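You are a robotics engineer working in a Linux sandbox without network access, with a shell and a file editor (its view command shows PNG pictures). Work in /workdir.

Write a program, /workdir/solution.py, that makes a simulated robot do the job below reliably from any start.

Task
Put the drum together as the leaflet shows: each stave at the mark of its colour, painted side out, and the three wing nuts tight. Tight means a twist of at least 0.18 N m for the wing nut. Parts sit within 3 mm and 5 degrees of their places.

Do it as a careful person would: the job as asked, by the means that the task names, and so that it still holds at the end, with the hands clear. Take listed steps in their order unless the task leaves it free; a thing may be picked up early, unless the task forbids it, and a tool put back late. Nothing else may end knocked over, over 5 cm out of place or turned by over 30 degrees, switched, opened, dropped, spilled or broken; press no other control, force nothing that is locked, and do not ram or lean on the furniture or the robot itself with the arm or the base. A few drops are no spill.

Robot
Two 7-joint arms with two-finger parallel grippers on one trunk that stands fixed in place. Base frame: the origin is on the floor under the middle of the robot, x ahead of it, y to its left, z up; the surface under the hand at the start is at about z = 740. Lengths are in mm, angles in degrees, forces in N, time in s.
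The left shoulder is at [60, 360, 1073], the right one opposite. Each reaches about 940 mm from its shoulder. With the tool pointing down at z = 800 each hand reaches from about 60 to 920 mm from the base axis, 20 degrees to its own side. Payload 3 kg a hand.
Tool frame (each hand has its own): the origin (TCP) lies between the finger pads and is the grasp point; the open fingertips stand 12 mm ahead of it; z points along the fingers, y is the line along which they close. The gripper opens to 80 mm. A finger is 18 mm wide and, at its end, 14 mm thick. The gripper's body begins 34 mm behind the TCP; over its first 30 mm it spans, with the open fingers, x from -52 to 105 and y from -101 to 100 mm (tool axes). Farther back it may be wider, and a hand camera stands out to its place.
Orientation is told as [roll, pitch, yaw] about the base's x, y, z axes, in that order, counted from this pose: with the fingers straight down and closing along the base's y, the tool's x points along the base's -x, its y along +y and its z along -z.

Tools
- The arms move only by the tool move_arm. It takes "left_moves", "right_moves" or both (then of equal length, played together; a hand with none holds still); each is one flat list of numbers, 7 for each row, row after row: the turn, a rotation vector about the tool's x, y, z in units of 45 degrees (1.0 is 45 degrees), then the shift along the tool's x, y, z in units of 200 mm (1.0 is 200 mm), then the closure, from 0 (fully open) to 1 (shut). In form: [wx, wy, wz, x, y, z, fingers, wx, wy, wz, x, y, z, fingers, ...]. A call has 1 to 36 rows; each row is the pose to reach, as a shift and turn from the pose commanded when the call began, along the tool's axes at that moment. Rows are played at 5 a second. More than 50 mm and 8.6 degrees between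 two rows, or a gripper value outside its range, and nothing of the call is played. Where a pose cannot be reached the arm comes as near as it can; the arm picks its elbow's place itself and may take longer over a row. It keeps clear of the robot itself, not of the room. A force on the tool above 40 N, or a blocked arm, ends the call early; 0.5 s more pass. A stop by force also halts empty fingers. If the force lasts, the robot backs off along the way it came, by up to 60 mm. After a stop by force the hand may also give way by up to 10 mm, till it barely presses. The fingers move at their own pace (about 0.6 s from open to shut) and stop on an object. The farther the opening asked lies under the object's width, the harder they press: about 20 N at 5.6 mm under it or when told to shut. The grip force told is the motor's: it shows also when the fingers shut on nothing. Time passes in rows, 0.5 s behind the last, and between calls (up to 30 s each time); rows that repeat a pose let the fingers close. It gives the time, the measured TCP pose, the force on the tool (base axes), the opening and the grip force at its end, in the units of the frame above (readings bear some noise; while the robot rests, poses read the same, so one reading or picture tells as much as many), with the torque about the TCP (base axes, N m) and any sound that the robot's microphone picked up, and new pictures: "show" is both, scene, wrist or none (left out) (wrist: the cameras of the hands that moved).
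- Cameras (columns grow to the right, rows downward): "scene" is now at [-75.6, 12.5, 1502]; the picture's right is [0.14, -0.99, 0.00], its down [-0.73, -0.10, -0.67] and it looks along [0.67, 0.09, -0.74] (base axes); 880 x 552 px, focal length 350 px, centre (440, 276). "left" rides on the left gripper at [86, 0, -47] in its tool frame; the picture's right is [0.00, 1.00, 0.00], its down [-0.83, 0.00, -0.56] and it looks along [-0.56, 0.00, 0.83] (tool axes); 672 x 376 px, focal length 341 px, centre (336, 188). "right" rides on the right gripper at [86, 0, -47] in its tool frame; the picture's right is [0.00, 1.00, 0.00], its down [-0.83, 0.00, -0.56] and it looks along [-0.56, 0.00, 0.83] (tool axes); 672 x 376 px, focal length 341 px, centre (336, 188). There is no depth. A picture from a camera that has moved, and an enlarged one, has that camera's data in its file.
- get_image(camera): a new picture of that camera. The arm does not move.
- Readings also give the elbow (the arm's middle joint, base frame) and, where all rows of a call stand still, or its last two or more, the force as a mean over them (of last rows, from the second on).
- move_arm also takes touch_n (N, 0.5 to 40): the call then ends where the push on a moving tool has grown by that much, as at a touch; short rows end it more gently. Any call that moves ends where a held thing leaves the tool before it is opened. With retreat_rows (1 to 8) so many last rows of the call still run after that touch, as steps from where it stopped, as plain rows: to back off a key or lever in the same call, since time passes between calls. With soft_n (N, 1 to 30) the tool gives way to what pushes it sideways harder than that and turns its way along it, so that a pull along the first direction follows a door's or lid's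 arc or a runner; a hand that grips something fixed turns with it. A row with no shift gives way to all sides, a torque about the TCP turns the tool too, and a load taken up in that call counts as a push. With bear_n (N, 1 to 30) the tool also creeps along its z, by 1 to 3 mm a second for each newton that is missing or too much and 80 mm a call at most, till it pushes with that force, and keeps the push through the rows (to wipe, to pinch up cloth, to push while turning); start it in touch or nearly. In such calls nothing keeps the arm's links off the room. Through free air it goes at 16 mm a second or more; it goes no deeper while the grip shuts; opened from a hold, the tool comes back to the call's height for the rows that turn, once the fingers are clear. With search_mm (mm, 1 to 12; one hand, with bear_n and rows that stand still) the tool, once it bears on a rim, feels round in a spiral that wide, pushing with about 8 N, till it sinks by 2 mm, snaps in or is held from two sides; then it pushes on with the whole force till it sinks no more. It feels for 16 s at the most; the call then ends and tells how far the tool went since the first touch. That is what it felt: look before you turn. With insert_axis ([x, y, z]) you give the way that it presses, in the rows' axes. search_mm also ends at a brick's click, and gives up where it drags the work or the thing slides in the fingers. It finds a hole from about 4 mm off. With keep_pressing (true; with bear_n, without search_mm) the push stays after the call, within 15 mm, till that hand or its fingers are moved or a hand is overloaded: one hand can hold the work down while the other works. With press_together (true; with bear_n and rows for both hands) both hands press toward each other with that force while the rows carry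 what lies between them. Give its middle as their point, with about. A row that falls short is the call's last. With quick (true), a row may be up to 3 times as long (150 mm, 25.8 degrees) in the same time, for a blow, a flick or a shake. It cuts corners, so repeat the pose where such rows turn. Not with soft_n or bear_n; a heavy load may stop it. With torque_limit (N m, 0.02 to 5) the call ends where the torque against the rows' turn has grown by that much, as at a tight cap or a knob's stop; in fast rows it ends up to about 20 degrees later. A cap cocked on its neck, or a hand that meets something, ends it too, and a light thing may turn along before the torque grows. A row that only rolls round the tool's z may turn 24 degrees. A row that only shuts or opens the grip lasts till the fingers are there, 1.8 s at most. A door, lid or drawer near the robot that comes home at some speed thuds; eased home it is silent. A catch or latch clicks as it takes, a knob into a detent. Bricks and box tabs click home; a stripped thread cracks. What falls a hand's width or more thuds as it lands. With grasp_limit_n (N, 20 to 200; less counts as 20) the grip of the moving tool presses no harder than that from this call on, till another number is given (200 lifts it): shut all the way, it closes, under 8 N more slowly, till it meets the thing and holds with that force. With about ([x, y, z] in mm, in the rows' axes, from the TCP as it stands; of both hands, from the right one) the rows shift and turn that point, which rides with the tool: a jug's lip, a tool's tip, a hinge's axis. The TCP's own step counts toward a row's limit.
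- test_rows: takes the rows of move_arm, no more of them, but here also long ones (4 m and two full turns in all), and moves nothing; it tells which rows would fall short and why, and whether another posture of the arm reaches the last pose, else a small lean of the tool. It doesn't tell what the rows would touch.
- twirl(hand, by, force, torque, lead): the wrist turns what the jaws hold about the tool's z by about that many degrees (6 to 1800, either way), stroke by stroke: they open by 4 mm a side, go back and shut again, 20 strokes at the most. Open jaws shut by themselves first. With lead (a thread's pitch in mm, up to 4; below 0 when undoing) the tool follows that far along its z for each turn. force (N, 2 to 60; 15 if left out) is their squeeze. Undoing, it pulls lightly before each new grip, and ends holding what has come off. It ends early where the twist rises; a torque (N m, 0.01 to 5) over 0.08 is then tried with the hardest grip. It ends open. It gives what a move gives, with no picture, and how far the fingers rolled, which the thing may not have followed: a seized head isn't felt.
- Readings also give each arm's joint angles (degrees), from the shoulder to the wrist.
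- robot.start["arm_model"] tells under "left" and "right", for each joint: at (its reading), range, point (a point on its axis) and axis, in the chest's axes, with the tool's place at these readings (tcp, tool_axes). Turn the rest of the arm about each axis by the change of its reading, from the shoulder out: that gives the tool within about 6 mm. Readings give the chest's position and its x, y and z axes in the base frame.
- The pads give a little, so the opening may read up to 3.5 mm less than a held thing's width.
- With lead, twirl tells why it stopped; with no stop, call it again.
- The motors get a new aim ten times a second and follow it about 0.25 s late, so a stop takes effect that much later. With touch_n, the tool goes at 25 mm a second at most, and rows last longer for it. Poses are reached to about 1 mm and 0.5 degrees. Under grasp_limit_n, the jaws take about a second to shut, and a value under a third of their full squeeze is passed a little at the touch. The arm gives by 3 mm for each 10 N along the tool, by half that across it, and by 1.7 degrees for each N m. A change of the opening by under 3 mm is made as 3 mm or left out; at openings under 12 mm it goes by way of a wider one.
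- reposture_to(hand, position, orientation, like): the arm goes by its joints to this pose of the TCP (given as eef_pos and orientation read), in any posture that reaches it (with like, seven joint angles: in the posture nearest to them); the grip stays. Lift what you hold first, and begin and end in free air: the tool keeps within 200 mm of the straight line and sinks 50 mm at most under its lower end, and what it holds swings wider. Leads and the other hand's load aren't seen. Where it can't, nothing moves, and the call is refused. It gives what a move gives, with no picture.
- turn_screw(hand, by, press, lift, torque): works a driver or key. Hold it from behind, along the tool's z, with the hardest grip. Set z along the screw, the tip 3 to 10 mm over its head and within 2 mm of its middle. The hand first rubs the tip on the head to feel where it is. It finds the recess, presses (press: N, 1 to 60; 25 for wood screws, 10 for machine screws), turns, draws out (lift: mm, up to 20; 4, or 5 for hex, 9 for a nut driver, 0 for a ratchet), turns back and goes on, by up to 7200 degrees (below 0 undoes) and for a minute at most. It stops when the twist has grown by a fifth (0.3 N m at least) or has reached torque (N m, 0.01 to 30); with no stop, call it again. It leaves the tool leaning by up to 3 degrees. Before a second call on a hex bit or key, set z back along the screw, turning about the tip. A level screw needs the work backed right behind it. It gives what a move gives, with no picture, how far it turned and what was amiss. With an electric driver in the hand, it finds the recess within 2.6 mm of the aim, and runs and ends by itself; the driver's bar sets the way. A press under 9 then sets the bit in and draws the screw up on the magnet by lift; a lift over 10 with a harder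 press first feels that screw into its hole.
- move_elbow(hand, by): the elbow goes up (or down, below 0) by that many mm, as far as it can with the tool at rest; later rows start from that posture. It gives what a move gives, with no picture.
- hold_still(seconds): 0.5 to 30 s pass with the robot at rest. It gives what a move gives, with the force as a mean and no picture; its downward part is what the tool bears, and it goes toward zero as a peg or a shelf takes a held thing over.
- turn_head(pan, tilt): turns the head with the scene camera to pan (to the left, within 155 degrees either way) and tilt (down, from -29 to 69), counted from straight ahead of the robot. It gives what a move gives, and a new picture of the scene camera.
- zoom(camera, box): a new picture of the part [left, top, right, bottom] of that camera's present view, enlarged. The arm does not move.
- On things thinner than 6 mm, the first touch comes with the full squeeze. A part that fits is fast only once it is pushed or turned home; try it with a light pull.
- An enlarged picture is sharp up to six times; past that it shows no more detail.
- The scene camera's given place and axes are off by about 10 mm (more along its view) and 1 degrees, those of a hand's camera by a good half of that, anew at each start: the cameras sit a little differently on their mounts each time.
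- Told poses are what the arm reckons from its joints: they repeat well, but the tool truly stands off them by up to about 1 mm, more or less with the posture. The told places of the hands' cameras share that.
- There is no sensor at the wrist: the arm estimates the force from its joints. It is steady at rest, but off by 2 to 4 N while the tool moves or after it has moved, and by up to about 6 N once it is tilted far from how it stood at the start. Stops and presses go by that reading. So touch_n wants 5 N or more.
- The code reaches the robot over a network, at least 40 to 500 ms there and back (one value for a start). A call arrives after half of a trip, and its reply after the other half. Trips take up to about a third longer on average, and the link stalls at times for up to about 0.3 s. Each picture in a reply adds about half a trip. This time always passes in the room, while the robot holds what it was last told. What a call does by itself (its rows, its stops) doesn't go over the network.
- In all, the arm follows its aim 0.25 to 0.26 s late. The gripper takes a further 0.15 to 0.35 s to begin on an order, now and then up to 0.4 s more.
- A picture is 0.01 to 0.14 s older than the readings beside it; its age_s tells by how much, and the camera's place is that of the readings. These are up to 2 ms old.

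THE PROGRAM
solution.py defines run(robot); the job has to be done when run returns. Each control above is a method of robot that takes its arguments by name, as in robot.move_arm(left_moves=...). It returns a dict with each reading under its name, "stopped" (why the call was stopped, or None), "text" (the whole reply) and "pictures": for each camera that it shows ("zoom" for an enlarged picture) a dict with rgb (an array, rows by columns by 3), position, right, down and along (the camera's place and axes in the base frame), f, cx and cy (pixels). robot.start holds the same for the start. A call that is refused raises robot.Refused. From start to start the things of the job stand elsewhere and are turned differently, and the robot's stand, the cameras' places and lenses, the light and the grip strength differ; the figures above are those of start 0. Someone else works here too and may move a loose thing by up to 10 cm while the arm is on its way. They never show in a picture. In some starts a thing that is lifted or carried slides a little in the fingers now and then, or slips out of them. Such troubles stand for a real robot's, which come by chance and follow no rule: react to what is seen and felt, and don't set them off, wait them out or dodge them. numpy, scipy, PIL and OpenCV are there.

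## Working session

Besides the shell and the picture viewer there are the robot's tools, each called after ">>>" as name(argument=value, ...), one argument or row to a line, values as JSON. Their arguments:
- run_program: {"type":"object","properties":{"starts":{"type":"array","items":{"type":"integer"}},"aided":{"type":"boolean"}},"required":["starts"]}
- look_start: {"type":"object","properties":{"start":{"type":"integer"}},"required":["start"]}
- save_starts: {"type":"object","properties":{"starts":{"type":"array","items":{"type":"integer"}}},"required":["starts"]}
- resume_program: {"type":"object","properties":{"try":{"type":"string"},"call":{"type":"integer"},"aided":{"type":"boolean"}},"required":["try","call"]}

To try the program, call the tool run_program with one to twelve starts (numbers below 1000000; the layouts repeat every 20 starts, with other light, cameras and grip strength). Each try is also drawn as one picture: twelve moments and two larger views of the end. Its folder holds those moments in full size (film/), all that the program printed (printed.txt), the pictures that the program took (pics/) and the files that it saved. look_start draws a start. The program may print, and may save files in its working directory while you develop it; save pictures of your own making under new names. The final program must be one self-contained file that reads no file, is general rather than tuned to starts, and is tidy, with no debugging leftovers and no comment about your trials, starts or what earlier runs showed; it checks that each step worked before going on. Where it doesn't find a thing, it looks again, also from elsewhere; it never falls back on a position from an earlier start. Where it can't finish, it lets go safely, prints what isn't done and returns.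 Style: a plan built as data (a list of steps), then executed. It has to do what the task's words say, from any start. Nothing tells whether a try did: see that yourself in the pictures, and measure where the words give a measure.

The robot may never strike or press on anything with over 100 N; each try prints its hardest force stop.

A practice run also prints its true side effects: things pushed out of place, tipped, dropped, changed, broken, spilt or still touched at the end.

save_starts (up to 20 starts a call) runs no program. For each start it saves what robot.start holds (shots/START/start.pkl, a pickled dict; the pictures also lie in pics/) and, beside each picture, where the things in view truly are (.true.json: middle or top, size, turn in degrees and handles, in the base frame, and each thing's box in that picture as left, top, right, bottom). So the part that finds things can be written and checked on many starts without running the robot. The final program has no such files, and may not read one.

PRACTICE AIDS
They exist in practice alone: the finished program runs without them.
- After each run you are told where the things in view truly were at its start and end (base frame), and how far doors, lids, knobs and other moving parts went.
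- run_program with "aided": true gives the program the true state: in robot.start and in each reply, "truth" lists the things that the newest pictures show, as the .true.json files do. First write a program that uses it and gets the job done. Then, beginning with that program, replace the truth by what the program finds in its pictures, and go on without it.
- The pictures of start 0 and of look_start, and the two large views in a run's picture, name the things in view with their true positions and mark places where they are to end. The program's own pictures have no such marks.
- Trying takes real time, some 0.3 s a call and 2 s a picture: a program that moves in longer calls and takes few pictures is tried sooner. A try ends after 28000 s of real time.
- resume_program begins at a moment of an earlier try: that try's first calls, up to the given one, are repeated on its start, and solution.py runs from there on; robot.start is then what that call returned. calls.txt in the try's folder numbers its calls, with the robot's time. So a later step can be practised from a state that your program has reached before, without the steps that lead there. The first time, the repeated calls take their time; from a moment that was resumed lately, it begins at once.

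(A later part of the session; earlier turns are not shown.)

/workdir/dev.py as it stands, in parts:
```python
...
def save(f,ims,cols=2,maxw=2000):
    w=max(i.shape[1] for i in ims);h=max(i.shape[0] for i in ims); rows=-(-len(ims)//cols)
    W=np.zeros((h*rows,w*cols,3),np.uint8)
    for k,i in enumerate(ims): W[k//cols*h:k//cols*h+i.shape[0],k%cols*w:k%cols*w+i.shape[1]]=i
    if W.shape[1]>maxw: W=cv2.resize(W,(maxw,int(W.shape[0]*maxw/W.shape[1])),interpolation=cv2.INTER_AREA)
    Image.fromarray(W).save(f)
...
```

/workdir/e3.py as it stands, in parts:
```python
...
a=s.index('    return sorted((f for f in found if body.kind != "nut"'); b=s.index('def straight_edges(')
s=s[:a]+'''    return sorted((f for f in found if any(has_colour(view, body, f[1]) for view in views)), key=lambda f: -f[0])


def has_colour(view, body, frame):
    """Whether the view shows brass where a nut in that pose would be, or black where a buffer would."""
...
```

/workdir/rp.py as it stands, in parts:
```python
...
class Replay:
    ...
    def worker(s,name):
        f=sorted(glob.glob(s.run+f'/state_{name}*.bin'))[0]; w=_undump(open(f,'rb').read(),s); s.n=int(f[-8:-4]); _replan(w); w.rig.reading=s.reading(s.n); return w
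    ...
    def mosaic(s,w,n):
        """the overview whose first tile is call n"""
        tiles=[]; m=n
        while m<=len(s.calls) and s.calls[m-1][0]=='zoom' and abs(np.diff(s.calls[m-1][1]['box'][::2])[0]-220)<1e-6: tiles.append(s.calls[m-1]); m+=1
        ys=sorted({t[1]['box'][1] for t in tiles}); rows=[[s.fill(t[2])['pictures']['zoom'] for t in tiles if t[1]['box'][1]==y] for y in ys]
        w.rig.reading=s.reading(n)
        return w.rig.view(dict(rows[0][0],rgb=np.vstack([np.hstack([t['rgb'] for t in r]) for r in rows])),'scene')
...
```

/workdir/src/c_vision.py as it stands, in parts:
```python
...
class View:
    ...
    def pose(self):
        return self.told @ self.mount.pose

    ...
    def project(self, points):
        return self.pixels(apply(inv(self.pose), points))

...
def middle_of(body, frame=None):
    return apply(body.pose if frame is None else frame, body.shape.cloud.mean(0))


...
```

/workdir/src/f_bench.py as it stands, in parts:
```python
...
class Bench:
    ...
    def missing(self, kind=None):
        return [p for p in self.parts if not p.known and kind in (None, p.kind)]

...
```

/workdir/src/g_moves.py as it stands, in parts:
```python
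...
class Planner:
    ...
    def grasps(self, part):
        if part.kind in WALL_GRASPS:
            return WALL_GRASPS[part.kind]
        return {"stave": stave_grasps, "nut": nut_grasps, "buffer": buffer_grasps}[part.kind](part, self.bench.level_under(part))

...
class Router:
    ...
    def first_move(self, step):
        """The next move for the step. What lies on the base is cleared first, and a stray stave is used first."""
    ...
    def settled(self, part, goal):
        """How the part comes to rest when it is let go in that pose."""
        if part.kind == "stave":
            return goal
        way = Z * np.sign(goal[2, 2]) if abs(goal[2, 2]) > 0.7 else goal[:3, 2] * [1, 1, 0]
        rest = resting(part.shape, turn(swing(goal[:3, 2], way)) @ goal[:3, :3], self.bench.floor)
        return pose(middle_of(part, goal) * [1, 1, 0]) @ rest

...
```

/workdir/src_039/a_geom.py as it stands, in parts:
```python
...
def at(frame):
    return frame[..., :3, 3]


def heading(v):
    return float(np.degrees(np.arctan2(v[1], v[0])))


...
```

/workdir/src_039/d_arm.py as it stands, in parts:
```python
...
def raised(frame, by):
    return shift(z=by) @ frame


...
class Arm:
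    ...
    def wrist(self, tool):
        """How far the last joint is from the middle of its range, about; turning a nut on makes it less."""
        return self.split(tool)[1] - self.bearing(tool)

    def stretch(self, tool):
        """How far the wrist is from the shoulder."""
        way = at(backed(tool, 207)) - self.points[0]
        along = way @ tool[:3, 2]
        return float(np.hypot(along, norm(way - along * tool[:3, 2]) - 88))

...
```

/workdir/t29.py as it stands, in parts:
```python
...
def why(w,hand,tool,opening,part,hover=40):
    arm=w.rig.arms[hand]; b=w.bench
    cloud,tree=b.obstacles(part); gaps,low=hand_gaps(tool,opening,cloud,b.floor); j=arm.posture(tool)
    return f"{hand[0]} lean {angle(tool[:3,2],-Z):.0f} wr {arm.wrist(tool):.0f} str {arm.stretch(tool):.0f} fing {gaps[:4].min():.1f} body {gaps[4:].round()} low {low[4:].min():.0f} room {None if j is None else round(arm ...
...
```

```bash
cd /workdir && cat > sim.py <<'E'
"""router-only simulation"""
from rp import *
import sys
say=lambda *a:None
def load_w(run,name='00'):
    R=Replay(run); return R,R.worker(name)
def teleport(w,upto):
    b=w.bench
    for s in w.plan[:upto]:
        if s.done: continue
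        c=[p for p in b.parts if p.name==s.name and not p.placed and p.known]
        if c: p=c[0]; p.pose=b.base.pose@s.seat; p.placed=True; s.part=p
        s.done=True
def simulate(w,first=0,last=18,quiet=False):
    b=w.bench; teleport(w,first); out=[]
    for s in w.plan[first:last]:
        if s.done: continue
        n=''
        for k in range(6):
            t=time.process_time()
            try: m=w.router.first_move(s)
            except Trouble as e: n+='X'; break
            if m.seats: m.part.pose=m.goal; m.part.placed=True; s.part=m.part; s.done=True; n+='%s%.1f'%(m.hand[0],m.cost); break
            m.part.pose=w.router.settled(m.part,m.goal); n+='%s>'%m.hand[0]+('(%ds)'%(time.process_time()-t) if time.process_time()-t>8 else '')
        out.append(n)
    return out
if __name__=='__main__':
    for run in sorted(glob.glob('runs/04[12]_start*'))[int(sys.argv[1])::2]:
        R,w=load_w(run[5:]); b=w.bench
        print(run[-3:],[x.name for x in b.missing()],[(*middle_of(p)[:2].round().astype(int).tolist(),round(p.pose[2,2])) for p in b.parts if p.kind=='nut' and p.known],' '.join(simulate(w,9)),[at(p.pose).round().tolist() for p in b.parts if not p.placed],flush=True)
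E
(python sim.py 0 > s0.txt 2>&1 &  python sim.py 1 > s1.txt 2>&1; wait); sort s0.txt s1.txt
```

```text
  first_move buffer [ 366. -232.  740.   -1.   -1.   31.] 0.66 left grasp [   0.   -0.   14.    0.    1. -121.] seat  (14.8s)
  first_move buffer [ 390. -299.  739.   -0.   -0.   48.] 0.66 right grasp [  0.  -0.  14.   0.   0. -48.] seat  (9.4s)
  first_move buffer [ 398. -313.  739.   -0.   -0.  -40.] 0.65 right grasp [ 0.  0. 14.  0.  0. 70.] seat  (8.0s)
  first_move buffer [ 402. -306.  740.   -1.   -0.   59.] 0.82 left grasp [ -0.  -0.  14.  -0.  -1. 151.] seat  (14.3s)
  first_move buffer [ 418. -261.  740.   -1.    0.  139.] 0.91 right grasp [  0.  -1.  16.  -8. -10. -79.] seat  (8.5s)
  first_move buffer [ 420.   21.  739.    1.   -0. -108.] 0.93 right grasp [ -1.   1.  16.  13.  -5. 138.] seat  (1.2s)
  first_move buffer [ 420. -178.  739.   -1.   -1.   63.] 0.88 right grasp [  1.  -0.  16.   1. -12.  -3.] seat  (10.8s)
  first_move buffer [ 421. -203.  739.   -0.   -0.    7.] 0.63 left grasp [  0.  -0.  14.   0.   0. -67.] seat  (8.5s)
  first_move buffer [ 438. -247.  740.   -0.    0.   86.] 0.65 left grasp [ -0.   0.  14.  -0.  -0. 124.] seat  (8.9s)
  first_move buffer [ 444. -311.  739.   -1.    1.  124.] 0.64 right grasp [ -0.   0.  14.   0.  -1. -64.] seat  (4.0s)
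  first_move buffer [ 454. -342.  739.   -0.    0.    6.] 0.9 right grasp [  1.   1.  16.   6. -11.  53.] seat  (6.8s)
  first_move buffer [ 459. -354.  740.   -0.    0.  -40.] 0.64 right grasp [-0. -0. 14. -0. -0. 70.] seat  (3.3s)
  first_move buffer [ 468. -258.  740.   -0.    1.  179.] 0.75 left grasp [-0.  0. 14. -0. -0. 31.] seat  (16.9s)
  first_move buffer [ 476. -234.  740.   -0.    0.   18.] 0.94 left grasp [  -1.   -1.   16.  -14.   -5. -137.] seat  (4.5s)
  first_move buffer [ 483. -259.  739.   -0.    0.  132.] 0.67 right grasp [ -0.   0.  14.   0.  -0. -72.] seat  (6.9s)
  first_move buffer [ 483. -290.  740.    0.    0.   -3.] 0.63 right grasp [-0.  0. 14. -0. -0. 33.] seat  (3.4s)
  first_move buffer [ 483. -360.  740.   -0.   -0.   34.] 0.91 right grasp [  1.   1.  16.   3. -12.  26.] seat  (7.0s)
  first_move buffer [ 485. -177.  740.   -0.    0.   78.] 0.96 right grasp [  1.  -1.  16.  -5. -11. -48.] seat  (4.4s)
  first_move buffer [ 487. -223.  740.   -0.   -0.  -67.] 0.69 left grasp [ 0.  0. 14.  0.  0. 37.] seat  (8.9s)
  first_move buffer [ 497. -294.  739.   -0.    0.   59.] 1.39 left grasp [  -1.   -1.   16.  -15.   -4. -148.] seat  (0.8s)
  first_move buffer [ 504. -306.  739.   -0.    1.  160.] 0.64 right grasp [  -0.    0.   14.    0.   -1. -130.] seat  (13.0s)
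  first_move buffer [ 508. -332.  740.   -0.    0.   10.] 0.92 right grasp [  1.   0.  16.   2. -12.  20.] seat  (5.6s)
  first_move buffer [ 515. -318.  740.   -0.    0.   72.] 0.65 right grasp [ -0.  -0.  14.   0.  -0. -42.] seat  (6.9s)
  first_move buffer [ 524. -333.  740.   -0.    1.   89.] 0.68 right grasp [-0.  0. 14. -1. -1.  1.] seat  (7.3s)
  first_move buffer [ 527. -275.  739.   -0.    0.  104.] 0.69 right grasp [  -0.   -0.   14.    0.   -0. -104.] seat  (7.8s)
  first_move buffer [ 530. -175.  740.   -1.    0.   -1.] 0.66 right grasp [-0. -0. 14.  1. -0. 31.] seat  (2.7s)
  first_move buffer [ 531. -219.  739.   -1.   -0.   62.] 0.82 left grasp [  -0.   -0.   14.    1.    0. -122.] seat  (5.8s)
  first_move buffer [ 536. -237.  740.    0.    0.  122.] 0.62 right grasp [ -0.   0.  14.  -0.  -0. -92.] seat  (3.1s)
  first_move buffer [ 537. -236.  740.   -0.    0.  168.] 0.67 right grasp [  -0.    0.   14.    0.   -0. -168.] seat  (4.3s)
  first_move buffer [ 537. -322.  740.   -1.    1.  106.] 0.64 right grasp [  -0.    0.   14.    1.   -1. -106.] seat  (4.4s)
  first_move buffer [ 545. -354.  740.   -0.   -0.   36.] 0.67 right grasp [  0.  -0.  14.   0.   0. -36.] seat  (4.9s)
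  first_move buffer [ 560. -214.  740.   -0.   -0.   93.] 0.8 right grasp [-0. -0. 14.  0. -0. -3.] seat  (4.1s)
  first_move buffer [ 572. -362.  740.   -0.    1.   37.] 0.67 right grasp [ -0.   0.  14.   0.  -1. -37.] seat  (2.3s)
  first_move buffer [ 580. -275.  739.    0.   -0. -138.] 0.93 right grasp [ -1.   1.  16.  14.  -6. 138.] seat  (3.7s)
  first_move buffer [ 584. -323.  740.    0.    0.   55.] 0.75 right grasp [-0.  0. 14. -1. -0. 35.] seat  (2.6s)
  first_move buffer [ 597. -265.  739.   -0.   -0.  131.] 0.9 right grasp [  -0.   -1.   16.  -11.   -8. -101.] seat  (11.9s)
  first_move buffer [ 597. -304.  739.    1.    1.    0.] 0.78 right grasp [-0.  0. 14. -1. -1. -0.] seat  (2.5s)
  first_move buffer [ 620. -331.  740.    0.    1.    4.] 0.67 right grasp [-0.  0. 14. -0. -1. -4.] seat  (1.8s)
  first_move buffer [ 624. -241.  740.    2.   -1.  176.] 0.72 right grasp [   0.   -0.   14.   -2.    1. -146.] seat  (2.4s)
  first_move buffer [ 624. -272.  739.    1.    0.   60.] 0.67 right grasp [  0.   0.  14.  -1.  -0. -60.] seat  (2.6s)
  first_move buffer [ 634. -307.  740.    1.    0.  104.] 0.7 right grasp [   0.    0.   14.   -1.   -0. -104.] seat  (3.2s)
  first_move buffer [ 690. -380.  740.   -0.    0.   99.] 0.67 right grasp [ -0.  -0.  14.   0.  -0. -39.] seat  (3.6s)
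  first_move buffer [ 696. -385.  740.   -1.    1.  122.] 0.81 right grasp [ -0.   0.  14.   1.  -1. -92.] seat  (1.4s)
  first_move buffer [ 701. -337.  740.   -0.   -1.  113.] 0.76 right grasp [  0.  -0.  14.   0.   1. -83.] seat  (1.2s)
  first_move buffer [ 738. -259.  740.   -0.   -0.    4.] 0.66 right grasp [ 0. -0. 14.  0.  0. -4.] seat  (6.3s)
  first_move buffer [ 760. -327.  739.   -1.    1.  150.] 0.69 right grasp [  -0.    0.   14.    1.   -1. -150.] seat  (2.9s)
  first_move buffer [ 798. -352.  740.    0.   -1.  -68.] 0.78 right grasp [ 0.  0. 14. -0.  1. 68.] seat  (1.5s)
  first_move buffer [ 851. -298.  740.   -1.    1.  167.] 1.4 right grasp [  -1.   -1.   16.  -14.   -6. -136.] seat  (0.4s)
  first_move buffer [369. -99. 740.  -1.  -0. 112.] 1.31 right grasp [  1.   0.  16.   2. -13.   8.] seat  (3.0s)
  first_move buffer [390. -80. 739.  -0.  -0.  22.] 0.82 right grasp [ 0. -0. 14.  1. -0. 98.] seat  (6.0s)
  first_move buffer [392.   4. 739.  -1.  -0.  81.] 0.78 left grasp [ -0.  -0.  14.  -0.  -1. 159.] seat  (9.9s)
  first_move buffer [395.  46. 739.  -0.  -1.   9.] 0.8 left grasp [  0.  -0.  14.  -0.   1. -39.] seat  (3.5s)
  first_move buffer [448.  24. 740.  -2.  -1. 110.] 0.96 right grasp [  1.  -1.  16.  -4. -11. -50.] seat  (6.8s)
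  first_move buffer [455.   7. 740.  -0.  -1.  36.] 0.92 right grasp [  1.  -0.  16.   0. -11.  -6.] seat  (8.5s)
  first_move buffer [455.  51. 740.  -2.  -0. 134.] 1.82 left grasp [  -1.   -1.   16.  -12.   -5. -134.] seat  (0.7s)
  first_move buffer [460.  31. 740.  -2.  -1. 139.] 0.92 left grasp [  -1.   -0.   16.  -16.    0. -168.] seat  (6.5s)
  first_move buffer [473. -98. 739.  -0.  -0.  34.] 0.84 right grasp [ 0. -0. 14.  0.  0. -4.] seat  (3.6s)
  first_move buffer [482.  11. 739.  -0.   0. 158.] 1.08 left grasp [ -1.   0.  16.  17.  -1. 171.] seat  (1.0s)
  first_move buffer [516.  66. 739.  -0.  -0.  -1.] 2.22 right grasp [  1.   1.  16.   3. -12.  31.] seat  (0.7s)
  first_move head [ 659. -154.  740.   -0.    0.    0.] 0.43 right grasp [ 52. -52.  24.   0.  -0.  45.] seat  (0.5s)
  first_move head [ 673. -159.  739.   -0.    0.    1.] 0.44 right grasp [ 37. -64.  24.   0.  -0.  30.] seat  (0.5s)
  first_move head [ 675. -149.  740.    0.    0.    2.] 0.45 right grasp [ 37. -64.  24.   0.  -0.  30.] seat  (0.5s)
  first_move head [ 675. -149.  740.    0.    0.   -0.] 0.43 right grasp [ 37. -64.  24.   0.  -0.  30.] seat  (0.5s)
  first_move head [ 676. -150.  739.   -0.    0.   -1.] 0.43 right grasp [ 37. -64.  24.   0.  -0.  30.] seat  (0.5s)
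  first_move head [ 676. -150.  740.   -0.    0.   -0.] 0.44 right grasp [ 37. -64.  24.   0.  -0.  30.] seat  (0.5s)
  first_move head [ 708. -112.  740.   -0.    0.   -0.] 0.44 right grasp [ 37. -64.  24.   0.  -0.  30.] seat  (0.6s)
  first_move head [ 712. -200.  740.   -0.    0.   -0.] 0.43 right grasp [ 52. -52.  24.   0.  -0.  45.] seat  (0.4s)
  first_move head [ 720. -104.  740.   -0.    0.   -2.] 0.44 right grasp [-64. -37.  24.   0.  -0. 120.] seat  (0.4s)
  first_move head [ 721. -208.  740.    0.    0.    1.] 0.45 right grasp [  0. -73.  24.   0.  -0.   0.] seat  (0.4s)
  first_move head [ 723. -201.  740.   -0.    0.    1.] 0.43 right grasp [ 19. -71.  24.   0.  -0.  15.] seat  (0.4s)
  first_move head [ 724. -200.  740.    0.    0.   -0.] 0.45 right grasp [ 37. -64.  24.   0.  -0.  30.] seat  (0.4s)
  first_move head [ 725. -100.  741.   -0.    0.   -0.] 0.44 right grasp [-64. -37.  24.   0.  -0. 120.] seat  (0.4s)
  first_move head [ 725. -200.  740.   -0.    0.   -0.] 0.44 right grasp [ 19. -71.  24.   0.  -0.  15.] seat  (0.5s)
  first_move head [ 725. -200.  740.   -0.    0.   -1.] 0.44 right grasp [ 52. -52.  24.   0.  -0.  45.] seat  (0.4s)
  first_move head [ 751. -232.  739.    0.    0.    0.] 0.42 right grasp [ 19. -71.  24.   0.  -0.  15.] seat  (0.4s)
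  first_move head [ 770. -155.  739.   -0.    0.    0.] 0.48 right grasp [-64. -37.  24.   0.  -0. 120.] seat  (0.3s)
  first_move head [674. -50. 741.  -0.   0.   1.] 0.45 right grasp [-64. -37.  24.   0.  -0. 120.] seat  (0.6s)
  first_move head [676. -99. 740.  -0.   0.  -1.] 0.42 right grasp [ 37. -64.  24.   0.  -0.  30.] seat  (0.7s)
  first_move head [728. -98. 740.  -0.   0.  -0.] 0.45 right grasp [-64. -37.  24.   0.  -0. 120.] seat  (0.5s)
  first_move hoop [470. 324. 741.  -0.  -0.   0.] 0.8 left grasp [-82.   0.  19.  -0.  -0. -90.] seat  (0.4s)
  first_move hoop [482. 309. 740.   0.  -0.  30.] 0.8 left grasp [-82.   0.  19.  -0.  -0. -90.] seat  (0.4s)
  first_move hoop [482. 359. 741.  -0.  -0.  30.] 0.8 left grasp [-82.   0.  19.  -0.  -0. -90.] seat  (0.5s)
  first_move hoop [483. 310. 740.  -0.   0.  30.] 0.79 left grasp [-82.   0.  19.  -0.  -0. -90.] seat  (0.4s)
  first_move hoop [483. 410. 741.  -0.  -0.  30.] 0.79 left grasp [-82.   0.  19.  -0.  -0. -90.] seat  (0.3s)
  first_move hoop [484. 310. 739.  -0.  -0.  30.] 0.8 left grasp [-82.   0.  19.  -0.  -0. -90.] seat  (0.5s)
  first_move hoop [484. 310. 740.  -0.  -0.  30.] 0.81 left grasp [ 58.  58.  19.  -0.  -0. -45.] seat  (0.4s)
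  first_move hoop [495. 300. 740.  -0.   0. -58.] 0.83 left grasp [-71.  41.  19.   0.  -0.  60.] seat  (0.4s)
  first_move hoop [509. 351. 740.  -0.   0. -26.] 0.82 left grasp [-80. -21.  19.  -0.  -0. -75.] seat  (0.4s)
  first_move hoop [525. 290. 740.   0.  -0.  -3.] 0.8 left grasp [-82.   0.  19.  -0.  -0. -90.] seat  (0.4s)
  first_move hoop [529. 356. 740.  -0.  -0.  31.] 0.79 left grasp [-82.   0.  19.  -0.  -0. -90.] seat  (0.3s)
  first_move hoop [532. 259. 741.  -0.   0.  30.] 0.8 left grasp [-82.   0.  19.  -0.  -0. -90.] seat  (0.4s)
  first_move hoop [532. 360. 741.  -0.   0.  30.] 0.79 left grasp [-82.   0.  19.  -0.  -0. -90.] seat  (0.4s)
  first_move hoop [533. 260. 740.   0.  -0.  30.] 0.8 left grasp [-82.   0.  19.  -0.  -0. -90.] seat  (0.5s)
  first_move hoop [533. 260. 740.  -0.   0.  30.] 0.79 left grasp [-82.   0.  19.  -0.  -0. -90.] seat  (0.5s)
  first_move hoop [534. 260. 741.  -0.   0.  30.] 0.79 left grasp [-82.   0.  19.  -0.  -0. -90.] seat  (0.4s)
  first_move hoop [534. 360. 741.  -0.  -0.  30.] 0.79 left grasp [-82.   0.  19.  -0.  -0. -90.] seat  (0.3s)
  first_move hoop [535. 259. 739.   0.   0.  29.] 0.79 left grasp [-82.   0.  19.  -0.  -0. -90.] seat  (0.4s)
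  first_move hoop [539. 262. 740.  -0.  -0.  25.] 0.8 left grasp [-82.   0.  19.  -0.  -0. -90.] seat  (0.4s)
  first_move hoop [583. 310. 740.   0.  -0.  30.] 0.8 left grasp [-82.   0.  19.  -0.  -0. -90.] seat  (0.3s)
  first_move nut [ 401. -306.  748.  -88.   56.   87.] 2.21 left grasp [  -7.   -0.   17.   99.    0. -150.] ('stage', [414.0, -89.0, 744.0, -16.0, 23.0, 68.0])  (3.0s)
  first_move nut [ 453. -130.  747.  -28.   87.   28.] 3.78 left grasp [  -6.    0.   15. -117.    0.  137.] ('stage', [457.0, -127.0, 743.0, -8.0, 25.0, 35.0])  (2.1s)
  first_move nut [ 456. -128.  748.  -50.   79.   50.] 3.09 left grasp [  -6.   -0.   15.  117.    0. -137.] ('stage', [456.0, -121.0, 744.0, -4.0, 26.0, 18.0])  (1.5s)
  first_move nut [ 460. -120.  740.    0.   -0.   70.] 0.63 left grasp [  -0.    0.   19.   -0.   -0. -180.] seat  (0.5s)
  first_move nut [ 460. -120.  740.   -0.    0.   19.] 0.81 right grasp [ 0. -0. 19.  0. -0.  0.] seat  (0.5s)
  first_move nut [ 460. -125.  739.    0.    0.  -67.] 0.75 left grasp [-0. -0. 19. -0. -0. -0.] seat  (0.6s)
  first_move nut [ 460. -125.  739.   -0.    0.   36.] 0.66 left grasp [ -0.  -0.  19.  -0.  -0. 180.] seat  (0.6s)
  first_move nut [ 460. -125.  739.   -0.    0.  -36.] 1.13 left grasp [ 0. -0. 19.  0. -0. -0.] seat  (0.7s)
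  first_move nut [ 460. -125.  740.    0.    0.  -57.] 0.73 left grasp [-0.  0. 19. -0. -0. -0.] seat  (0.5s)
  first_move nut [ 460. -125.  740.   -0.    0.  -62.] 0.81 left grasp [ 0.  0. 19.  0. -0. -0.] seat  (0.5s)
  first_move nut [ 460. -125.  740.   -0.   -0.  -63.] 0.66 left grasp [ 0.  0. 19.  0.  0. -0.] seat  (0.5s)
  first_move nut [ 460. -140.  740.    0.    0.  -43.] 0.84 left grasp [-0.  0. 19.  0. -0.  0.] seat  (0.5s)
  first_move nut [ 476. -133.  748.    8.   90.   -9.] 2.76 right grasp [  -7.   -0.   17.   98.    0. -151.] ('stage', [481.0, -134.0, 743.0, 2.0, 26.0, -11.0])  (1.8s)
  first_move nut [ 485. -135.  739.   -0.    0.   41.] 0.54 right grasp [-0. -0. 19.  0. -0.  0.] seat  (0.5s)
  first_move nut [ 485. -135.  739.   -0.   -0.  -11.] 0.82 right grasp [ 0.  0. 19.  0. -0.  0.] seat  (0.4s)
  first_move nut [ 490. -357.  749.  -87.   56.   87.] 2.42 right grasp [ -7.   0.  20.  -0. -45.  -0.] ('stage', [459.0, -124.0, 744.0, -16.0, 23.0, 69.0])  (7.9s)
  first_move nut [ 500. -100.  740.   -0.    0.   53.] 0.73 right grasp [ 0.  0. 19. -0. -0.  0.] seat  (0.4s)
  first_move nut [ 500. -100.  740.   -0.    0.  145.] 0.75 right grasp [-0.  0. 19.  0. -0. -0.] seat  (0.5s)
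  first_move nut [ 500. -100.  740.   -0.   -0.   -2.] 1.43 left grasp [ 0.  0. 19.  0. -0. -0.] seat  (0.8s)
  first_move nut [ 517. -340.  748.  -37.   85.   36.] 2.42 right grasp [ -7.  -0.  20.   0. -45.   0.] ('stage', [415.0, -89.0, 743.0, -21.0, 20.0, 90.0])  (7.3s)
  first_move nut [ 550. -227.  748.  -12.   90.   11.] 3.46 right grasp [  -6.   -0.   15.  117.    0. -137.] ('stage', [467.0, -13.0, 744.0, 7.0, 25.0, -30.0])  (1.7s)
  first_move nut [ 559. -314.  748.   63.   72.  -65.] 2.16 right grasp [  -7.   -0.   17.   96.    0. -152.] ('stage', [452.0, 117.0, 744.0, 9.0, 25.0, -37.0])  (7.5s)
  first_move nut [ 559. -330.  747.   62.   73.  -63.] 2.19 right grasp [  -7.   -0.   17.   97.    0. -151.] ('stage', [457.0, -123.0, 743.0, 8.0, 25.0, -36.0])  (9.8s)
  first_move nut [ 568. -295.  748.  -32.   85.   32.] 2.49 right grasp [ -7.  -0.  20.   0. -45.   0.] ('stage', [482.0, -138.0, 743.0, -9.0, 25.0, 41.0])  (9.2s)
  first_move nut [ 573. -276.  748.   35.   85.  -36.] 2.27 right grasp [  -7.   -0.   17.   97.    0. -151.] ('stage', [412.0, -82.0, 744.0, 10.0, 25.0, -45.0])  (1.2s)
  first_move nut [ 589. -300.  740.    1.   -0.   18.] 0.67 right grasp [ 0.  0. 19. -1.  0.  0.] seat  (0.4s)
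< truncated lines 126-132 >
... -24.0, 744.0, -18.0, 22.0, 77.0])  (1.1s)
  first_move nut [ 632. -361.  748.   44.   81.  -44.] 2.25 right grasp [  -7.   -0.   17.   97.    0. -152.] ('stage', [458.0, -122.0, 744.0, 13.0, 24.0, -56.0])  (1.1s)
  first_move nut [ 635. -238.  739.   -0.    0. -180.] 1.05 right grasp [  0.  -0.  19.   0.  -0. 180.] seat  (0.6s)
  first_move nut [ 635. -310.  739.    0.   -1.  177.] 0.74 right grasp [  0.  -0.  19.   0.  -1. 180.] seat  (0.6s)
  first_move nut [ 637. -386.  749. -113.   26.  112.] 2.26 right grasp [  -7.   -0.   17.   99.    0. -150.] ('stage', [454.0, 94.0, 744.0, 16.0, 23.0, -71.0])  (1.3s)
  first_move nut [ 648. -352.  747.   51.   79.  -52.] 2.24 right grasp [  -7.   -0.   17.   97.    0. -151.] ('stage', [458.0, -121.0, 743.0, 15.0, 23.0, -65.0])  (8.1s)
  first_move nut [ 661. -202.  749. -127.    2.  127.] 2.33 right grasp [ -7.   0.  17. -98.   0. 151.] ('stage', [491.0, -50.0, 744.0, 0.0, 26.0, -1.0])  (1.7s)
  first_move nut [ 661. -357.  739.    1.    1. -172.] 1.04 right grasp [  -0.   -0.   19.    2.    1. -180.] seat  (0.7s)
  first_move nut [ 663. -305.  748. -113.   28.  112.] 2.31 right grasp [ -7.   0.  17. -99.   1. 150.] ('stage', [411.0, -83.0, 743.0, 6.0, 25.0, -27.0])  (8.6s)
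  first_move nut [ 668. -295.  748.  -76.   65.   75.] 2.42 right grasp [ -7.   0.  20.  -0. -45.  -0.] ('stage', [498.0, -103.0, 744.0, -12.0, 24.0, 53.0])  (1.1s)
  first_move nut [ 668. -346.  740.    1.   -0.   39.] 1.16 right grasp [ 0.  0. 19. -0.  0.  0.] seat  (0.4s)
  first_move nut [ 672. -301.  740.    1.   -0.   32.] 0.7 right grasp [ 0.  0. 19. -1.  0.  0.] seat  (0.4s)
  first_move nut [ 674. -273.  748.  123.   11. -122.] 2.21 right grasp [  -7.   -0.   17.   99.    0. -150.] ('stage', [412.0, -83.0, 744.0, 8.0, 25.0, -35.0])  (2.3s)
  first_move nut [ 675. -312.  749.   59.   74.  -60.] 2.3 right grasp [  -7.   -0.   17.   97.    0. -152.] ('stage', [454.0, 94.0, 744.0, 17.0, 22.0, -76.0])  (2.3s)
  first_move nut [ 677. -214.  748.   74.   66.  -75.] 2.25 right grasp [  -7.   -0.   17.   97.    0. -151.] ('stage', [511.0, -75.0, 744.0, 2.0, 26.0, -7.0])  (9.7s)
  first_move nut [ 681. -308.  739.   -1.   -2.  163.] 0.67 right grasp [  -0.   -0.   19.    1.    2. -180.] seat  (0.5s)
  first_move nut [ 681. -350.  740.    0.   -0.   23.] 1.22 right grasp [ 0.  0. 19. -0.  0.  0.] seat  (0.6s)
  first_move nut [ 683. -215.  748.   94.   48.  -94.] 2.4 right grasp [ -7.   0.  17. -97.   0. 151.] ('stage', [503.0, -102.0, 744.0, -33.0, 10.0, 142.0])  (1.9s)
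  first_move nut [ 684. -293.  739.    1.    1. -168.] 0.67 right grasp [  -0.   -0.   19.    1.    1. -180.] seat  (0.4s)
  first_move nut [ 690. -238.  748.   78.   62.  -79.] 2.42 right grasp [  -7.   -0.   17.   97.    0. -152.] ('stage', [501.0, -89.0, 743.0, 3.0, 26.0, -13.0])  (1.8s)
  first_move nut [ 696. -240.  739.    0.   -1.   13.] 0.13 right grasp [ 0.  0. 19. -0.  1.  0.] ('stage', [460.0, -25.0, 740.0, -0.0, 0.0, 58.0])  (2.4s)
  first_move nut [ 701. -306.  748.  124.    4. -126.] 2.18 right grasp [ -7.   0.  17. -97.   0. 152.] ('stage', [507.0, -67.0, 743.0, 9.0, 25.0, -41.0])  (2.1s)
  first_move nut [ 706. -254.  749.  -87.   56.   88.] 2.85 right grasp [ -7.   0.  17. -97.   0. 151.] ('stage', [458.0, -16.0, 744.0, 15.0, 23.0, -63.0])  (7.6s)
  first_move nut [ 718. -320.  748.  104.   37. -105.] 2.16 right grasp [  -7.   -0.   17.   97.    0. -151.] ('stage', [453.0, 118.0, 744.0, 12.0, 24.0, -50.0])  (6.8s)
  first_move nut [ 721. -284.  749.  -17.   88.   17.] 4.16 right grasp [ -4.  -0.  18.   0. -90.   0.] ('stage', [412.0, -83.0, 749.0, -48.0, 72.0, 55.0])  (7.0s)
  first_move nut [ 723. -298.  748.  116.   19. -118.] 2.2 right grasp [ -7.   0.  17. -97.   0. 151.] ('stage', [411.0, -83.0, 744.0, 6.0, 26.0, -26.0])  (4.2s)
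  first_move nut [ 723. -334.  740.    0.   -1.    6.] 1.14 right grasp [ 0.  0. 19. -0.  1.  0.] seat  (0.5s)
  first_move nut [ 732. -298.  748.  -26.   87.   26.] 4.17 right grasp [ -4.   0.  18.  -0. -90.  -0.] ('stage', [413.0, -94.0, 748.0, -55.0, 68.0, 63.0])  (15.3s)
  first_move nut [ 737. -378.  747.  -28.   87.   28.] 4.14 right grasp [ -4.   0.  18.  -0. -90.  -0.] ('stage', [453.0, -130.0, 747.0, -25.0, 79.0, 29.0])  (9.4s)
  first_move nut [ 738. -308.  748.  -27.   86.   27.] 4.49 right grasp [ -4.  -0.  18.   0. -89.   0.] ('stage', [476.0, -133.0, 748.0, 8.0, 82.0, -9.0])  (22.0s)
  first_move nut [ 740. -302.  749. -105.   38.  104.] 2.37 right grasp [ -7.   0.  17. -99.   0. 150.] ('stage', [412.0, -82.0, 744.0, 9.0, 25.0, -39.0])  (1.3s)
  first_move nut [ 749. -288.  749.   93.   55.  -90.] 2.3 right grasp [  -7.   -0.   17.  102.    1. -147.] ('stage', [507.0, -68.0, 743.0, 7.0, 25.0, -31.0])  (1.3s)
  first_move nut [ 755. -193.  749.  120.   13. -121.] 2.43 right grasp [ -7.   0.  17. -98.   0. 151.] ('stage', [491.0, -51.0, 744.0, -3.0, 26.0, 12.0])  (0.8s)
  first_move nut [ 797. -313.  748.   82.   60.  -82.] 2.18 right grasp [ -7.   0.  17. -98.   0. 151.] ('stage', [458.0, -122.0, 744.0, 14.0, 23.0, -61.0])  (2.1s)
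  first_move nut [ 807. -206.  749.   75.   66.  -75.] 2.29 right grasp [ -7.   0.  17. -98.   0. 151.] ('stage', [458.0, -17.0, 744.0, 12.0, 24.0, -52.0])  (8.4s)
  first_move nut [ 811. -301.  747.  121.   10. -124.] 2.17 right grasp [  -7.   -0.   17.   97.    0. -152.] ('stage', [412.0, -83.0, 743.0, 8.0, 25.0, -35.0])  (0.9s)
  first_move nut [ 815. -358.  748.   31.   85.  -31.] 4.99 right grasp [  -6.   -0.   20.  136.    0. -118.] ('stage', [454.0, 124.0, 748.0, 60.0, 66.0, -69.0])  (30.6s)
  first_move nut [ 833. -343.  748.  100.   43. -100.] 2.18 right grasp [ -7.   0.  17. -98.   0. 151.] ('stage', [457.0, -137.0, 743.0, 10.0, 25.0, -42.0])  (0.8s)
  first_move nut [ 836. -348.  748.   20.   88.  -21.] 5.01 right grasp [ -6.  -0.  20.   0. -99.   0.] ('stage', [456.0, -128.0, 748.0, -46.0, 73.0, 52.0])  (7.9s)
  first_move nut [ 845. -238.  749. -127.   -0.  127.] 2.22 right grasp [  -7.   -0.   17.   98.    0. -150.] ('stage', [467.0, -12.0, 744.0, 10.0, 25.0, -45.0])  (2.8s)
  first_move nut [ 848. -353.  748. -117.   18.  118.] 2.22 right grasp [  -7.   -0.   17.   98.    0. -151.] ('stage', [458.0, -121.0, 744.0, 14.0, 23.0, -62.0])  (1.0s)
  first_move nut [ 850. -174.  748.  103.   40. -103.] 2.48 right grasp [  -7.   -0.   17.   98.    0. -151.] ('stage', [506.0, -90.0, 743.0, 1.0, 26.0, -4.0])  (0.7s)
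  first_move nut [411. -83. 749. -52.  79.  52.] 3.06 left grasp [  -6.   -0.   15.  117.    0. -137.] ('stage', [413.0, -79.0, 744.0, -15.0, 23.0, 66.0])  (1.4s)
  first_move nut [413. -94. 748. -60.  75.  60.] 3.18 left grasp [  -6.    0.   15. -117.    0.  137.] ('stage', [414.0, -89.0, 743.0, -18.0, 22.0, 77.0])  (1.4s)
  first_move nut [415. -75. 741.   0.  -0.  67.] 0.47 right grasp [ 0.  0. 19.  0.  0. -0.] seat  (0.4s)
  first_move nut [415. -75. 741.  -0.   0. -47.] 0.72 left grasp [-0. -0. 19.  0. -0. -0.] seat  (0.6s)
  first_move nut [415. -85. 739.   0.   0.  78.] 0.49 right grasp [-0.  0. 19. -0. -0.  0.] seat  (0.4s)
  first_move nut [415. -85. 739.   0.   0.  91.] 0.66 left grasp [  0.   0.  19.   0.   0. 180.] seat  (0.6s)
  first_move nut [415. -85. 739.   0.   0. -36.] 0.58 right grasp [  0.   0.  19.   0.  -0. 180.] seat  (0.4s)
  first_move nut [415. -85. 739.  -0.   0. -27.] 0.64 left grasp [ 0. -0. 19.  0. -0. -0.] seat  (0.7s)
  first_move nut [415. -85. 740.   0.   0. -26.] 0.66 left grasp [ 0.  0. 19. -0. -0.  0.] seat  (0.9s)
  first_move nut [415. -85. 740.   0.   0. -36.] 0.6 left grasp [ 0. -0. 19. -0. -0. -0.] seat  (0.6s)
  first_move nut [415. -85. 740.   0.   0. -39.] 0.63 left grasp [ 0.  0. 19.  0. -0.  0.] seat  (0.5s)
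  first_move nut [415. -85. 740.   0.  -0.  70.] 0.52 left grasp [   0.   -0.   19.   -0.   -0. -180.] seat  (0.6s)
  first_move nut [415. -85. 740.  -0.   0. -46.] 0.77 left grasp [ 0.  0. 19.  0. -0.  0.] seat  (0.6s)
  first_move nut [454. 124. 748.  65.  72. -65.] 3.22 right grasp [  -6.   -0.   15.  117.    0. -137.] ('stage', [452.0, 118.0, 744.0, 9.0, 25.0, -39.0])  (1.4s)
  first_move nut [455.  90. 740.   0.   0. -77.] 1.36 left grasp [ 0.  0. 19. -0. -0. -0.] seat  (0.5s)
  first_move nut [455.  90. 740.  -0.   0. -72.] 1.02 left grasp [-0.  0. 19.  0. -0. -0.] seat  (0.4s)
  first_move nut [455. 115. 740.   0.   0. -38.] 1.03 left grasp [ 0.  0. 19. -0. -0. -0.] seat  (0.5s)
  first_move nut [455. 115. 740.   0.   0. -40.] 0.55 left grasp [ 0. -0. 19. -0. -0.  0.] seat  (0.5s)
  first_move nut [455. 115. 740.   0.   0. -51.] 0.64 left grasp [-0. -0. 19. -0. -0. -0.] seat  (0.5s)
  first_move nut [460. -20. 740.   0.   0. -53.] 0.9 left grasp [ 0.  0. 19.  0. -0. -0.] seat  (0.6s)
  first_move nut [460. -20. 740.   0.  -0. -64.] 0.95 left grasp [ 0.  0. 19. -0. -0.  0.] seat  (0.6s)
  first_move nut [460. -20. 740.  -0.   0.  78.] 0.59 right grasp [-0.  0. 19.  0. -0. -0.] seat  (0.4s)
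  first_move nut [460. -25. 740.   0.   0.  57.] 0.8 left grasp [  -0.    0.   19.   -0.   -0. -180.] seat  (0.6s)
  first_move nut [460. -25. 740.  -0.   0.  58.] 0.68 left grasp [  0.   0.  19.  -0.  -0. 180.] seat  (0.5s)
  first_move nut [470. -15. 740.   0.  -0. -30.] 0.59 right grasp [  0.   0.  19.   0.   0. 180.] seat  (0.5s)
  first_move nut [470. -15. 740.  -0.  -0. -46.] 1.44 right grasp [  0.   0.  19.   0.   0. 180.] seat  (0.7s)
  first_move nut [495. -50. 741.   0.  -0.  13.] 0.91 right grasp [-0.  0. 19.  0. -0. -0.] seat  (0.3s)
  first_move nut [495. -50. 741.  -0.  -0.  -1.] 1.52 right grasp [ 0.  0. 19.  0. -0.  0.] seat  (0.5s)
  first_move nut [505. -90. 740.  -0.   0. -13.] 0.98 right grasp [-0. -0. 19.  0. -0. -0.] seat  (0.5s)
  first_move nut [510. -70. 739.  -0.   0. -31.] 0.72 left grasp [ 0.  0. 19.  0. -0.  0.] seat  (0.6s)
  first_move nut [510. -70. 739.  -0.  -0. -41.] 1.56 left grasp [ 0.  0. 19.  0. -0.  0.] seat  (0.5s)
  first_move nut [510. -90. 740.   0.  -0.  -4.] 1.37 right grasp [ 0.  0. 19. -0.  0. -0.] seat  (0.5s)
  first_move nut [515. -75. 740.   0.   0.  -7.] 0.93 left grasp [ 0.  0. 19. -0. -0. -0.] seat  (0.7s)
  first_move ring [ 419. -204.  740.   -0.   -0.    1.] 0.6 right grasp [ 34. -58.  21.   0.  -0.  30.] seat  (0.8s)
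  first_move ring [ 454. -211.  739.   -0.   -0.   -1.] 0.6 right grasp [ 34. -58.  21.   0.  -0.  30.] seat  (0.8s)
  first_move ring [ 458. -109.  740.   -0.   -0.    3.] 0.61 left grasp [-65. -17.  21.  -0.  -0. -75.] seat  (1.0s)
  first_move ring [ 459. -157.  739.   -0.   -0.    1.] 0.6 right grasp [ 48. -48.  21.   0.  -0.  45.] seat  (1.0s)
  first_move ring [ 460. -153.  739.   -0.   -0.   -3.] 0.64 right grasp [-67.   0.  21.   0.  -0.  90.] seat  (0.8s)
  first_move ring [ 476. -160.  740.   -0.   -0.    1.] 0.61 left grasp [-67.   0.  21.  -0.  -0. -90.] seat  (0.9s)
  first_move ring [ 478. -168.  740.   -0.   -0.    0.] 0.61 left grasp [-65. -17.  21.  -0.  -0. -75.] seat  (0.8s)
  first_move ring [ 510. -199.  739.   -0.   -0.   -1.] 0.61 left grasp [-65. -17.  21.  -0.  -0. -75.] seat  (0.6s)
  first_move ring [ 513. -131.  739.    0.   -0.   -0.] 0.63 right grasp [-67.   0.  21.   0.  -0.  90.] seat  (0.9s)
  first_move ring [ 526. -211.  740.   -0.   -0.   -0.] 0.61 left grasp [-65. -17.  21.  -0.  -0. -75.] seat  (0.6s)
  first_move ring [ 528. -200.  739.   -0.   -0.    1.] 0.61 left grasp [-65. -17.  21.  -0.  -0. -75.] seat  (0.7s)
  first_move ring [ 533. -103.  739.   -0.   -0.    2.] 0.61 left grasp [-65. -17.  21.  -0.  -0. -75.] seat  (0.8s)
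  first_move ring [ 534. -101.  740.    0.   -0.   -1.] 0.61 left grasp [-65. -17.  21.  -0.  -0. -75.] seat  (0.8s)
  first_move ring [ 534. -195.  740.   -0.   -0.    2.] 0.61 left grasp [-65. -17.  21.  -0.  -0. -75.] seat  (0.7s)
  first_move ring [ 534. -221.  740.   -0.   -0.   -1.] 0.62 right grasp [-65.  17.  21.   0.  -0.  75.] seat  (0.6s)
  first_move ring [ 535. -199.  740.   -0.   -0.   -2.] 0.61 left grasp [-65. -17.  21.  -0.  -0. -75.] seat  (0.6s)
  first_move ring [ 536. -214.  738.   -0.   -0.    2.] 0.62 left grasp [-65. -17.  21.  -0.  -0. -75.] seat  (0.6s)
  first_move ring [ 575. -151.  739.   -0.   -0.    1.] 0.61 left grasp [-65. -17.  21.  -0.  -0. -75.] seat  (0.6s)
  first_move ring [481. -42. 740.  -0.  -0.   1.] 0.63 right grasp [-67.   0.  21.   0.  -0.  90.] seat  (0.5s)
  first_move ring [529. -94. 740.   0.  -0.  -1.] 0.61 right grasp [-67.   0.  21.   0.  -0.  90.] seat  (1.0s)
!! TROUBLE the buffer cannot be taken where it is
!! TROUBLE the nut cannot be taken where it is
!! TROUBLE the nut cannot be taken where it is
!! TROUBLE the nut cannot be taken where it is
100 [] [(652, -360, 0), (560, -338, 0), (744, -373, 0)] l0.6 r0.4 l0.8 r0.9 r0.8 l1.1 r>(9s)l1.1 r>(8s)l0.8 r>(9s)l>l0.7 []
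101 [] [(672, -301, 1), (729, -281, 0), (592, -272, 0)] l0.6 r0.4 l0.8 l0.8 r0.7 r0.6 r0.7 r>l0.7 r>l>r0.5 []
102 [] [(822, -364, 0), (560, -323, 0), (711, -326, 0)] l0.6 r0.4 l0.8 l0.9 r0.7 r0.7 r>l1.0 r>l0.6 r>(30s)r>l0.6 []
103 [] [(681, -350, 1), (620, -350, 1), (839, -350, 0)] r0.6 r0.4 l0.8 r0.9 r0.6 r1.4 r1.2 r0.7 r>l0.7 []
104 [] [(688, -247, 0), (635, -238, 1), (843, -180, 0)] r0.6 r0.4 l0.8 r0.9 r0.7 r0.7 r1.1 r>r1.0 r>r1.4 []
105 [] [(629, -382, 0), (677, -321, 0), (915, -278, 0)] l0.6 r0.4 l0.8 r0.9 r0.7 r0.7 r>l1.4 r>l1.0 X [[917.0, -287.0, 749.0]]
106 [] [(652, -202, 0), (594, -174, 1), (746, -195, 0)] r0.6 r0.4 l0.8 r1.3 r1.0 r0.7 l1.1 r>r1.5 r>r0.9 []
107 [] [(612, -334, 1), (661, -358, 1), (827, -350, 0)] l0.6 r0.5 l0.8 r0.9 r0.7 r0.8 r1.0 r0.6 r>l0.8 []
108 [] [(637, -369, 0), (794, -322, 0), (723, -334, 1)] l0.6 r0.4 l0.8 r0.9 r0.6 r0.8 r1.1 r>l0.8 r>l0.7 []
109 [] [(592, -241, 0), (678, -222, 0), (667, -286, 0)] l0.6 r0.4 l0.8 l0.7 r0.7 r0.7 r>l1.4 r>r0.7 r>r0.7 []
110 [] [(558, -224, 0), (836, -238, 0), (676, -223, 0)] r0.6 r0.4 l0.8 l0.9 r1.0 r0.7 r>(9s)l0.9 r>r1.4 r>r0.6 []
111 [] [(692, -306, 0), (744, -295, 0), (884, -290, 0)] l0.6 r0.5 l0.8 l1.4 r0.9 r0.7 r>l1.6 r>l0.7 X [[883.0, -299.0, 748.0]]
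112 [] [(579, -282, 0), (397, -298, 0), (714, -301, 0)] l0.6 r0.4 l0.8 l0.7 r0.6 r0.7 r>l0.7 l>l0.5 r>l0.8 []
113 [] [(684, -294, 1), (575, -289, 0), (745, -303, 0)] r0.6 r0.4 l0.8 r0.6 r0.7 r0.6 r0.7 r>(9s)r0.5 r>(21s)r>r0.8 []
114 [] [(844, -352, 0), (668, -346, 1), (486, -349, 0)] l0.6 r0.4 l0.8 r0.9 r0.7 r0.8 r1.2 r>l0.6 r>l>r0.8 []
115 [] [(606, -246, 0), (696, -240, 1), (887, -179, 0)] l0.6 r0.4 l0.8 l0.6 l0.8 r2.2 r>l0.7 r>l0.8 X [[895.0, -182.0, 748.0]]
116 [] [(589, -301, 1), (733, -296, 0), (665, -275, 0)] r0.6 r0.4 l0.8 r0.8 l1.8 X r0.7 r>l0.6 r>l0.6 [[758.0, -14.0, 740.0]]
117 [] [(655, -301, 0), (523, -333, 0), (740, -293, 0)] r0.6 r0.4 l0.8 l0.8 r0.6 l0.8 r>(8s)l0.6 r>l0.7 r>(15s)l>r0.5 []
118 [] [(628, -264, 0), (806, -215, 0), (702, -246, 0)] l0.6 r0.4 l0.8 l0.6 l0.7 r0.6 r>(8s)l0.9 r>l0.9 r>r0.6 []
119 [] [(635, -310, 1), (681, -308, 1), (802, -302, 0)] r0.6 r0.4 l0.8 r0.8 r0.8 r0.9 r0.7 r0.7 r>r0.6 []
```

```bash
cd /workdir && sed -i 's/^say=lambda \*a:None/import rp; rp._LOG=open("\/dev\/null","w")/' sim.py && cat > t34.py <<'E'
from sim import *
from t29 import why
ims=[]
for run,kind in (('041_start105','nut'),('042_start111','nut'),('042_start115','nut'),('042_start116','buffer')):
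    R,w=load_w(run); b=w.bench; n=[i+1 for i,c in enumerate(R.calls) if c[0]=='zoom'][0]; ov=R.mosaic(w,n)
    part=max((p for p in b.parts if p.kind==kind),key=lambda p:p.pose[0,3])
    u=ov.project(middle_of(part)).astype(int); im=ov.rgb[max(u[1]-170,0):u[1]+130,u[0]-220:u[0]+220]; ims.append(np.pad(im,((0,300-im.shape[0]),(0,440-im.shape[1]),(0,0))))
    b.parts.remove(part); b.parts.append(part); teleport(w,17 if kind=='nut' else 14)
    print(run,middle_of(part).round(),'axis heading',round(heading(part.pose[:,2])),'leaflets',[(at(x.pose)[:2].round().tolist(),round(heading(x.pose[:,0]))) for x in b.furniture[1:]])
    rows=[]
    for g in w.planner.grasps(part):
        t=part.pose@g.tool
        if w.rig.arms['right'].stretch(raised(t,40))<725 and abs(w.rig.arms['right'].wrist(t))<152: rows.append('   %d %s'%(g.opening,why(w,'right',t,g.opening,part)))
    print('\n'.join(rows[:6] if kind=='nut' else rows[::9]))
Image.fromarray(np.vstack([np.hstack(ims[:2]),np.hstack(ims[2:])])).save('v/a.png')
E
python t34.py
```

```text
041_start105 [ 915. -278.  749.] axis heading 106 leaflets [([891.0, 528.0], 2), ([887.0, -9.0], -7)]
   42 r lean 24 wr 147 str 714 fing 13.7 body [ 0. 15. 47. 27. 19. 37.] low 37 room 81 => inf
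   42 r lean 45 wr 148 str 687 fing 16.6 body [ 9. 40. 54. 29. 33. 74.] low 13 room 39 => 3.0
   42 r lean 24 wr -33 str 714 fing 13.7 body [ 0. 15. 33. 82. 52. 37.] low 17 room 78 => inf
   42 r lean 45 wr -32 str 687 fing 16.6 body [ 9. 40. 39. 80. 66. 74.] low -26 room 42 => inf
042_start111 [ 884. -290.  748.] axis heading 81 leaflets [([933.0, 577.0], 1), ([922.0, -4.0], -2)]
   42 r lean 9 wr 121 str 722 fing 37.7 body [25. 39. 82. 71. 66. 67.] low 46 room None => inf
   42 r lean 24 wr 120 str 684 fing 40.9 body [37. 59. 89. 72. 71. 94.] low 37 room 87 => 1.1
   42 r lean 45 wr 118 str 658 fing 45.9 body [ 52.  84.  96.  85.  97. 127.] low 13 room 45 => 1.6
   42 r lean 9 wr -59 str 722 fing 37.7 body [ 25.  39.  68. 124.  91.  67.] low 46 room None => inf
   42 r lean 24 wr -60 str 684 fing 40.9 body [ 37.  59.  74. 124. 102.  94.] low 17 room 85 => 1.1
   42 r lean 45 wr -62 str 658 fing 45.9 body [ 52.  84.  88. 123. 114. 127.] low -26 room 28 => inf
042_start115 [ 887. -179.  748.] axis heading 157 leaflets [([893.0, 629.0], 1), ([889.0, 143.0], -10)]
   54 r lean 24 wr 96 str 706 fing 49.8 body [ 0.  2. 81. 98. 82. 63.] low 36 room 91 => inf
   54 r lean 45 wr 92 str 680 fing 46.6 body [ 0. 11. 78. 92. 82. 74.] low 12 room 57 => inf
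   54 r lean 24 wr -84 str 706 fing 49.8 body [ 0.  2. 85. 85. 82. 63.] low 16 room 90 => inf
   54 r lean 45 wr -88 str 680 fing 46.6 body [ 0. 11. 83. 80. 81. 74.] low -27 room 51 => inf
   42 r lean 24 wr 15 str 728 fing 87.9 body [ 95. 103.  75. 185. 132. 111.] low 17 room None => inf
   42 r lean 45 wr 19 str 710 fing 89.2 body [112. 133. 103. 190. 156. 156.] low -26 room 71 => inf
042_start116 [758. -14. 746.] axis heading -85 leaflets [([801.0, -104.0], 0), ([841.0, 580.0], 2)]
   34 r lean 0 wr 139 str 700 fing 21.5 body [ 6.  0. 61.  0.  4. 36.] low 48 room -14 => inf
   34 r lean 12 wr -73 str 668 fing 31.5 body [44. 23. 37.  9.  9. 11.] low 40 room -35 => inf
   34 r lean 12 wr 52 str 704 fing 12.5 body [ 0.  0. 53.  2. 12. 32.] low 40 room 8 => inf
```

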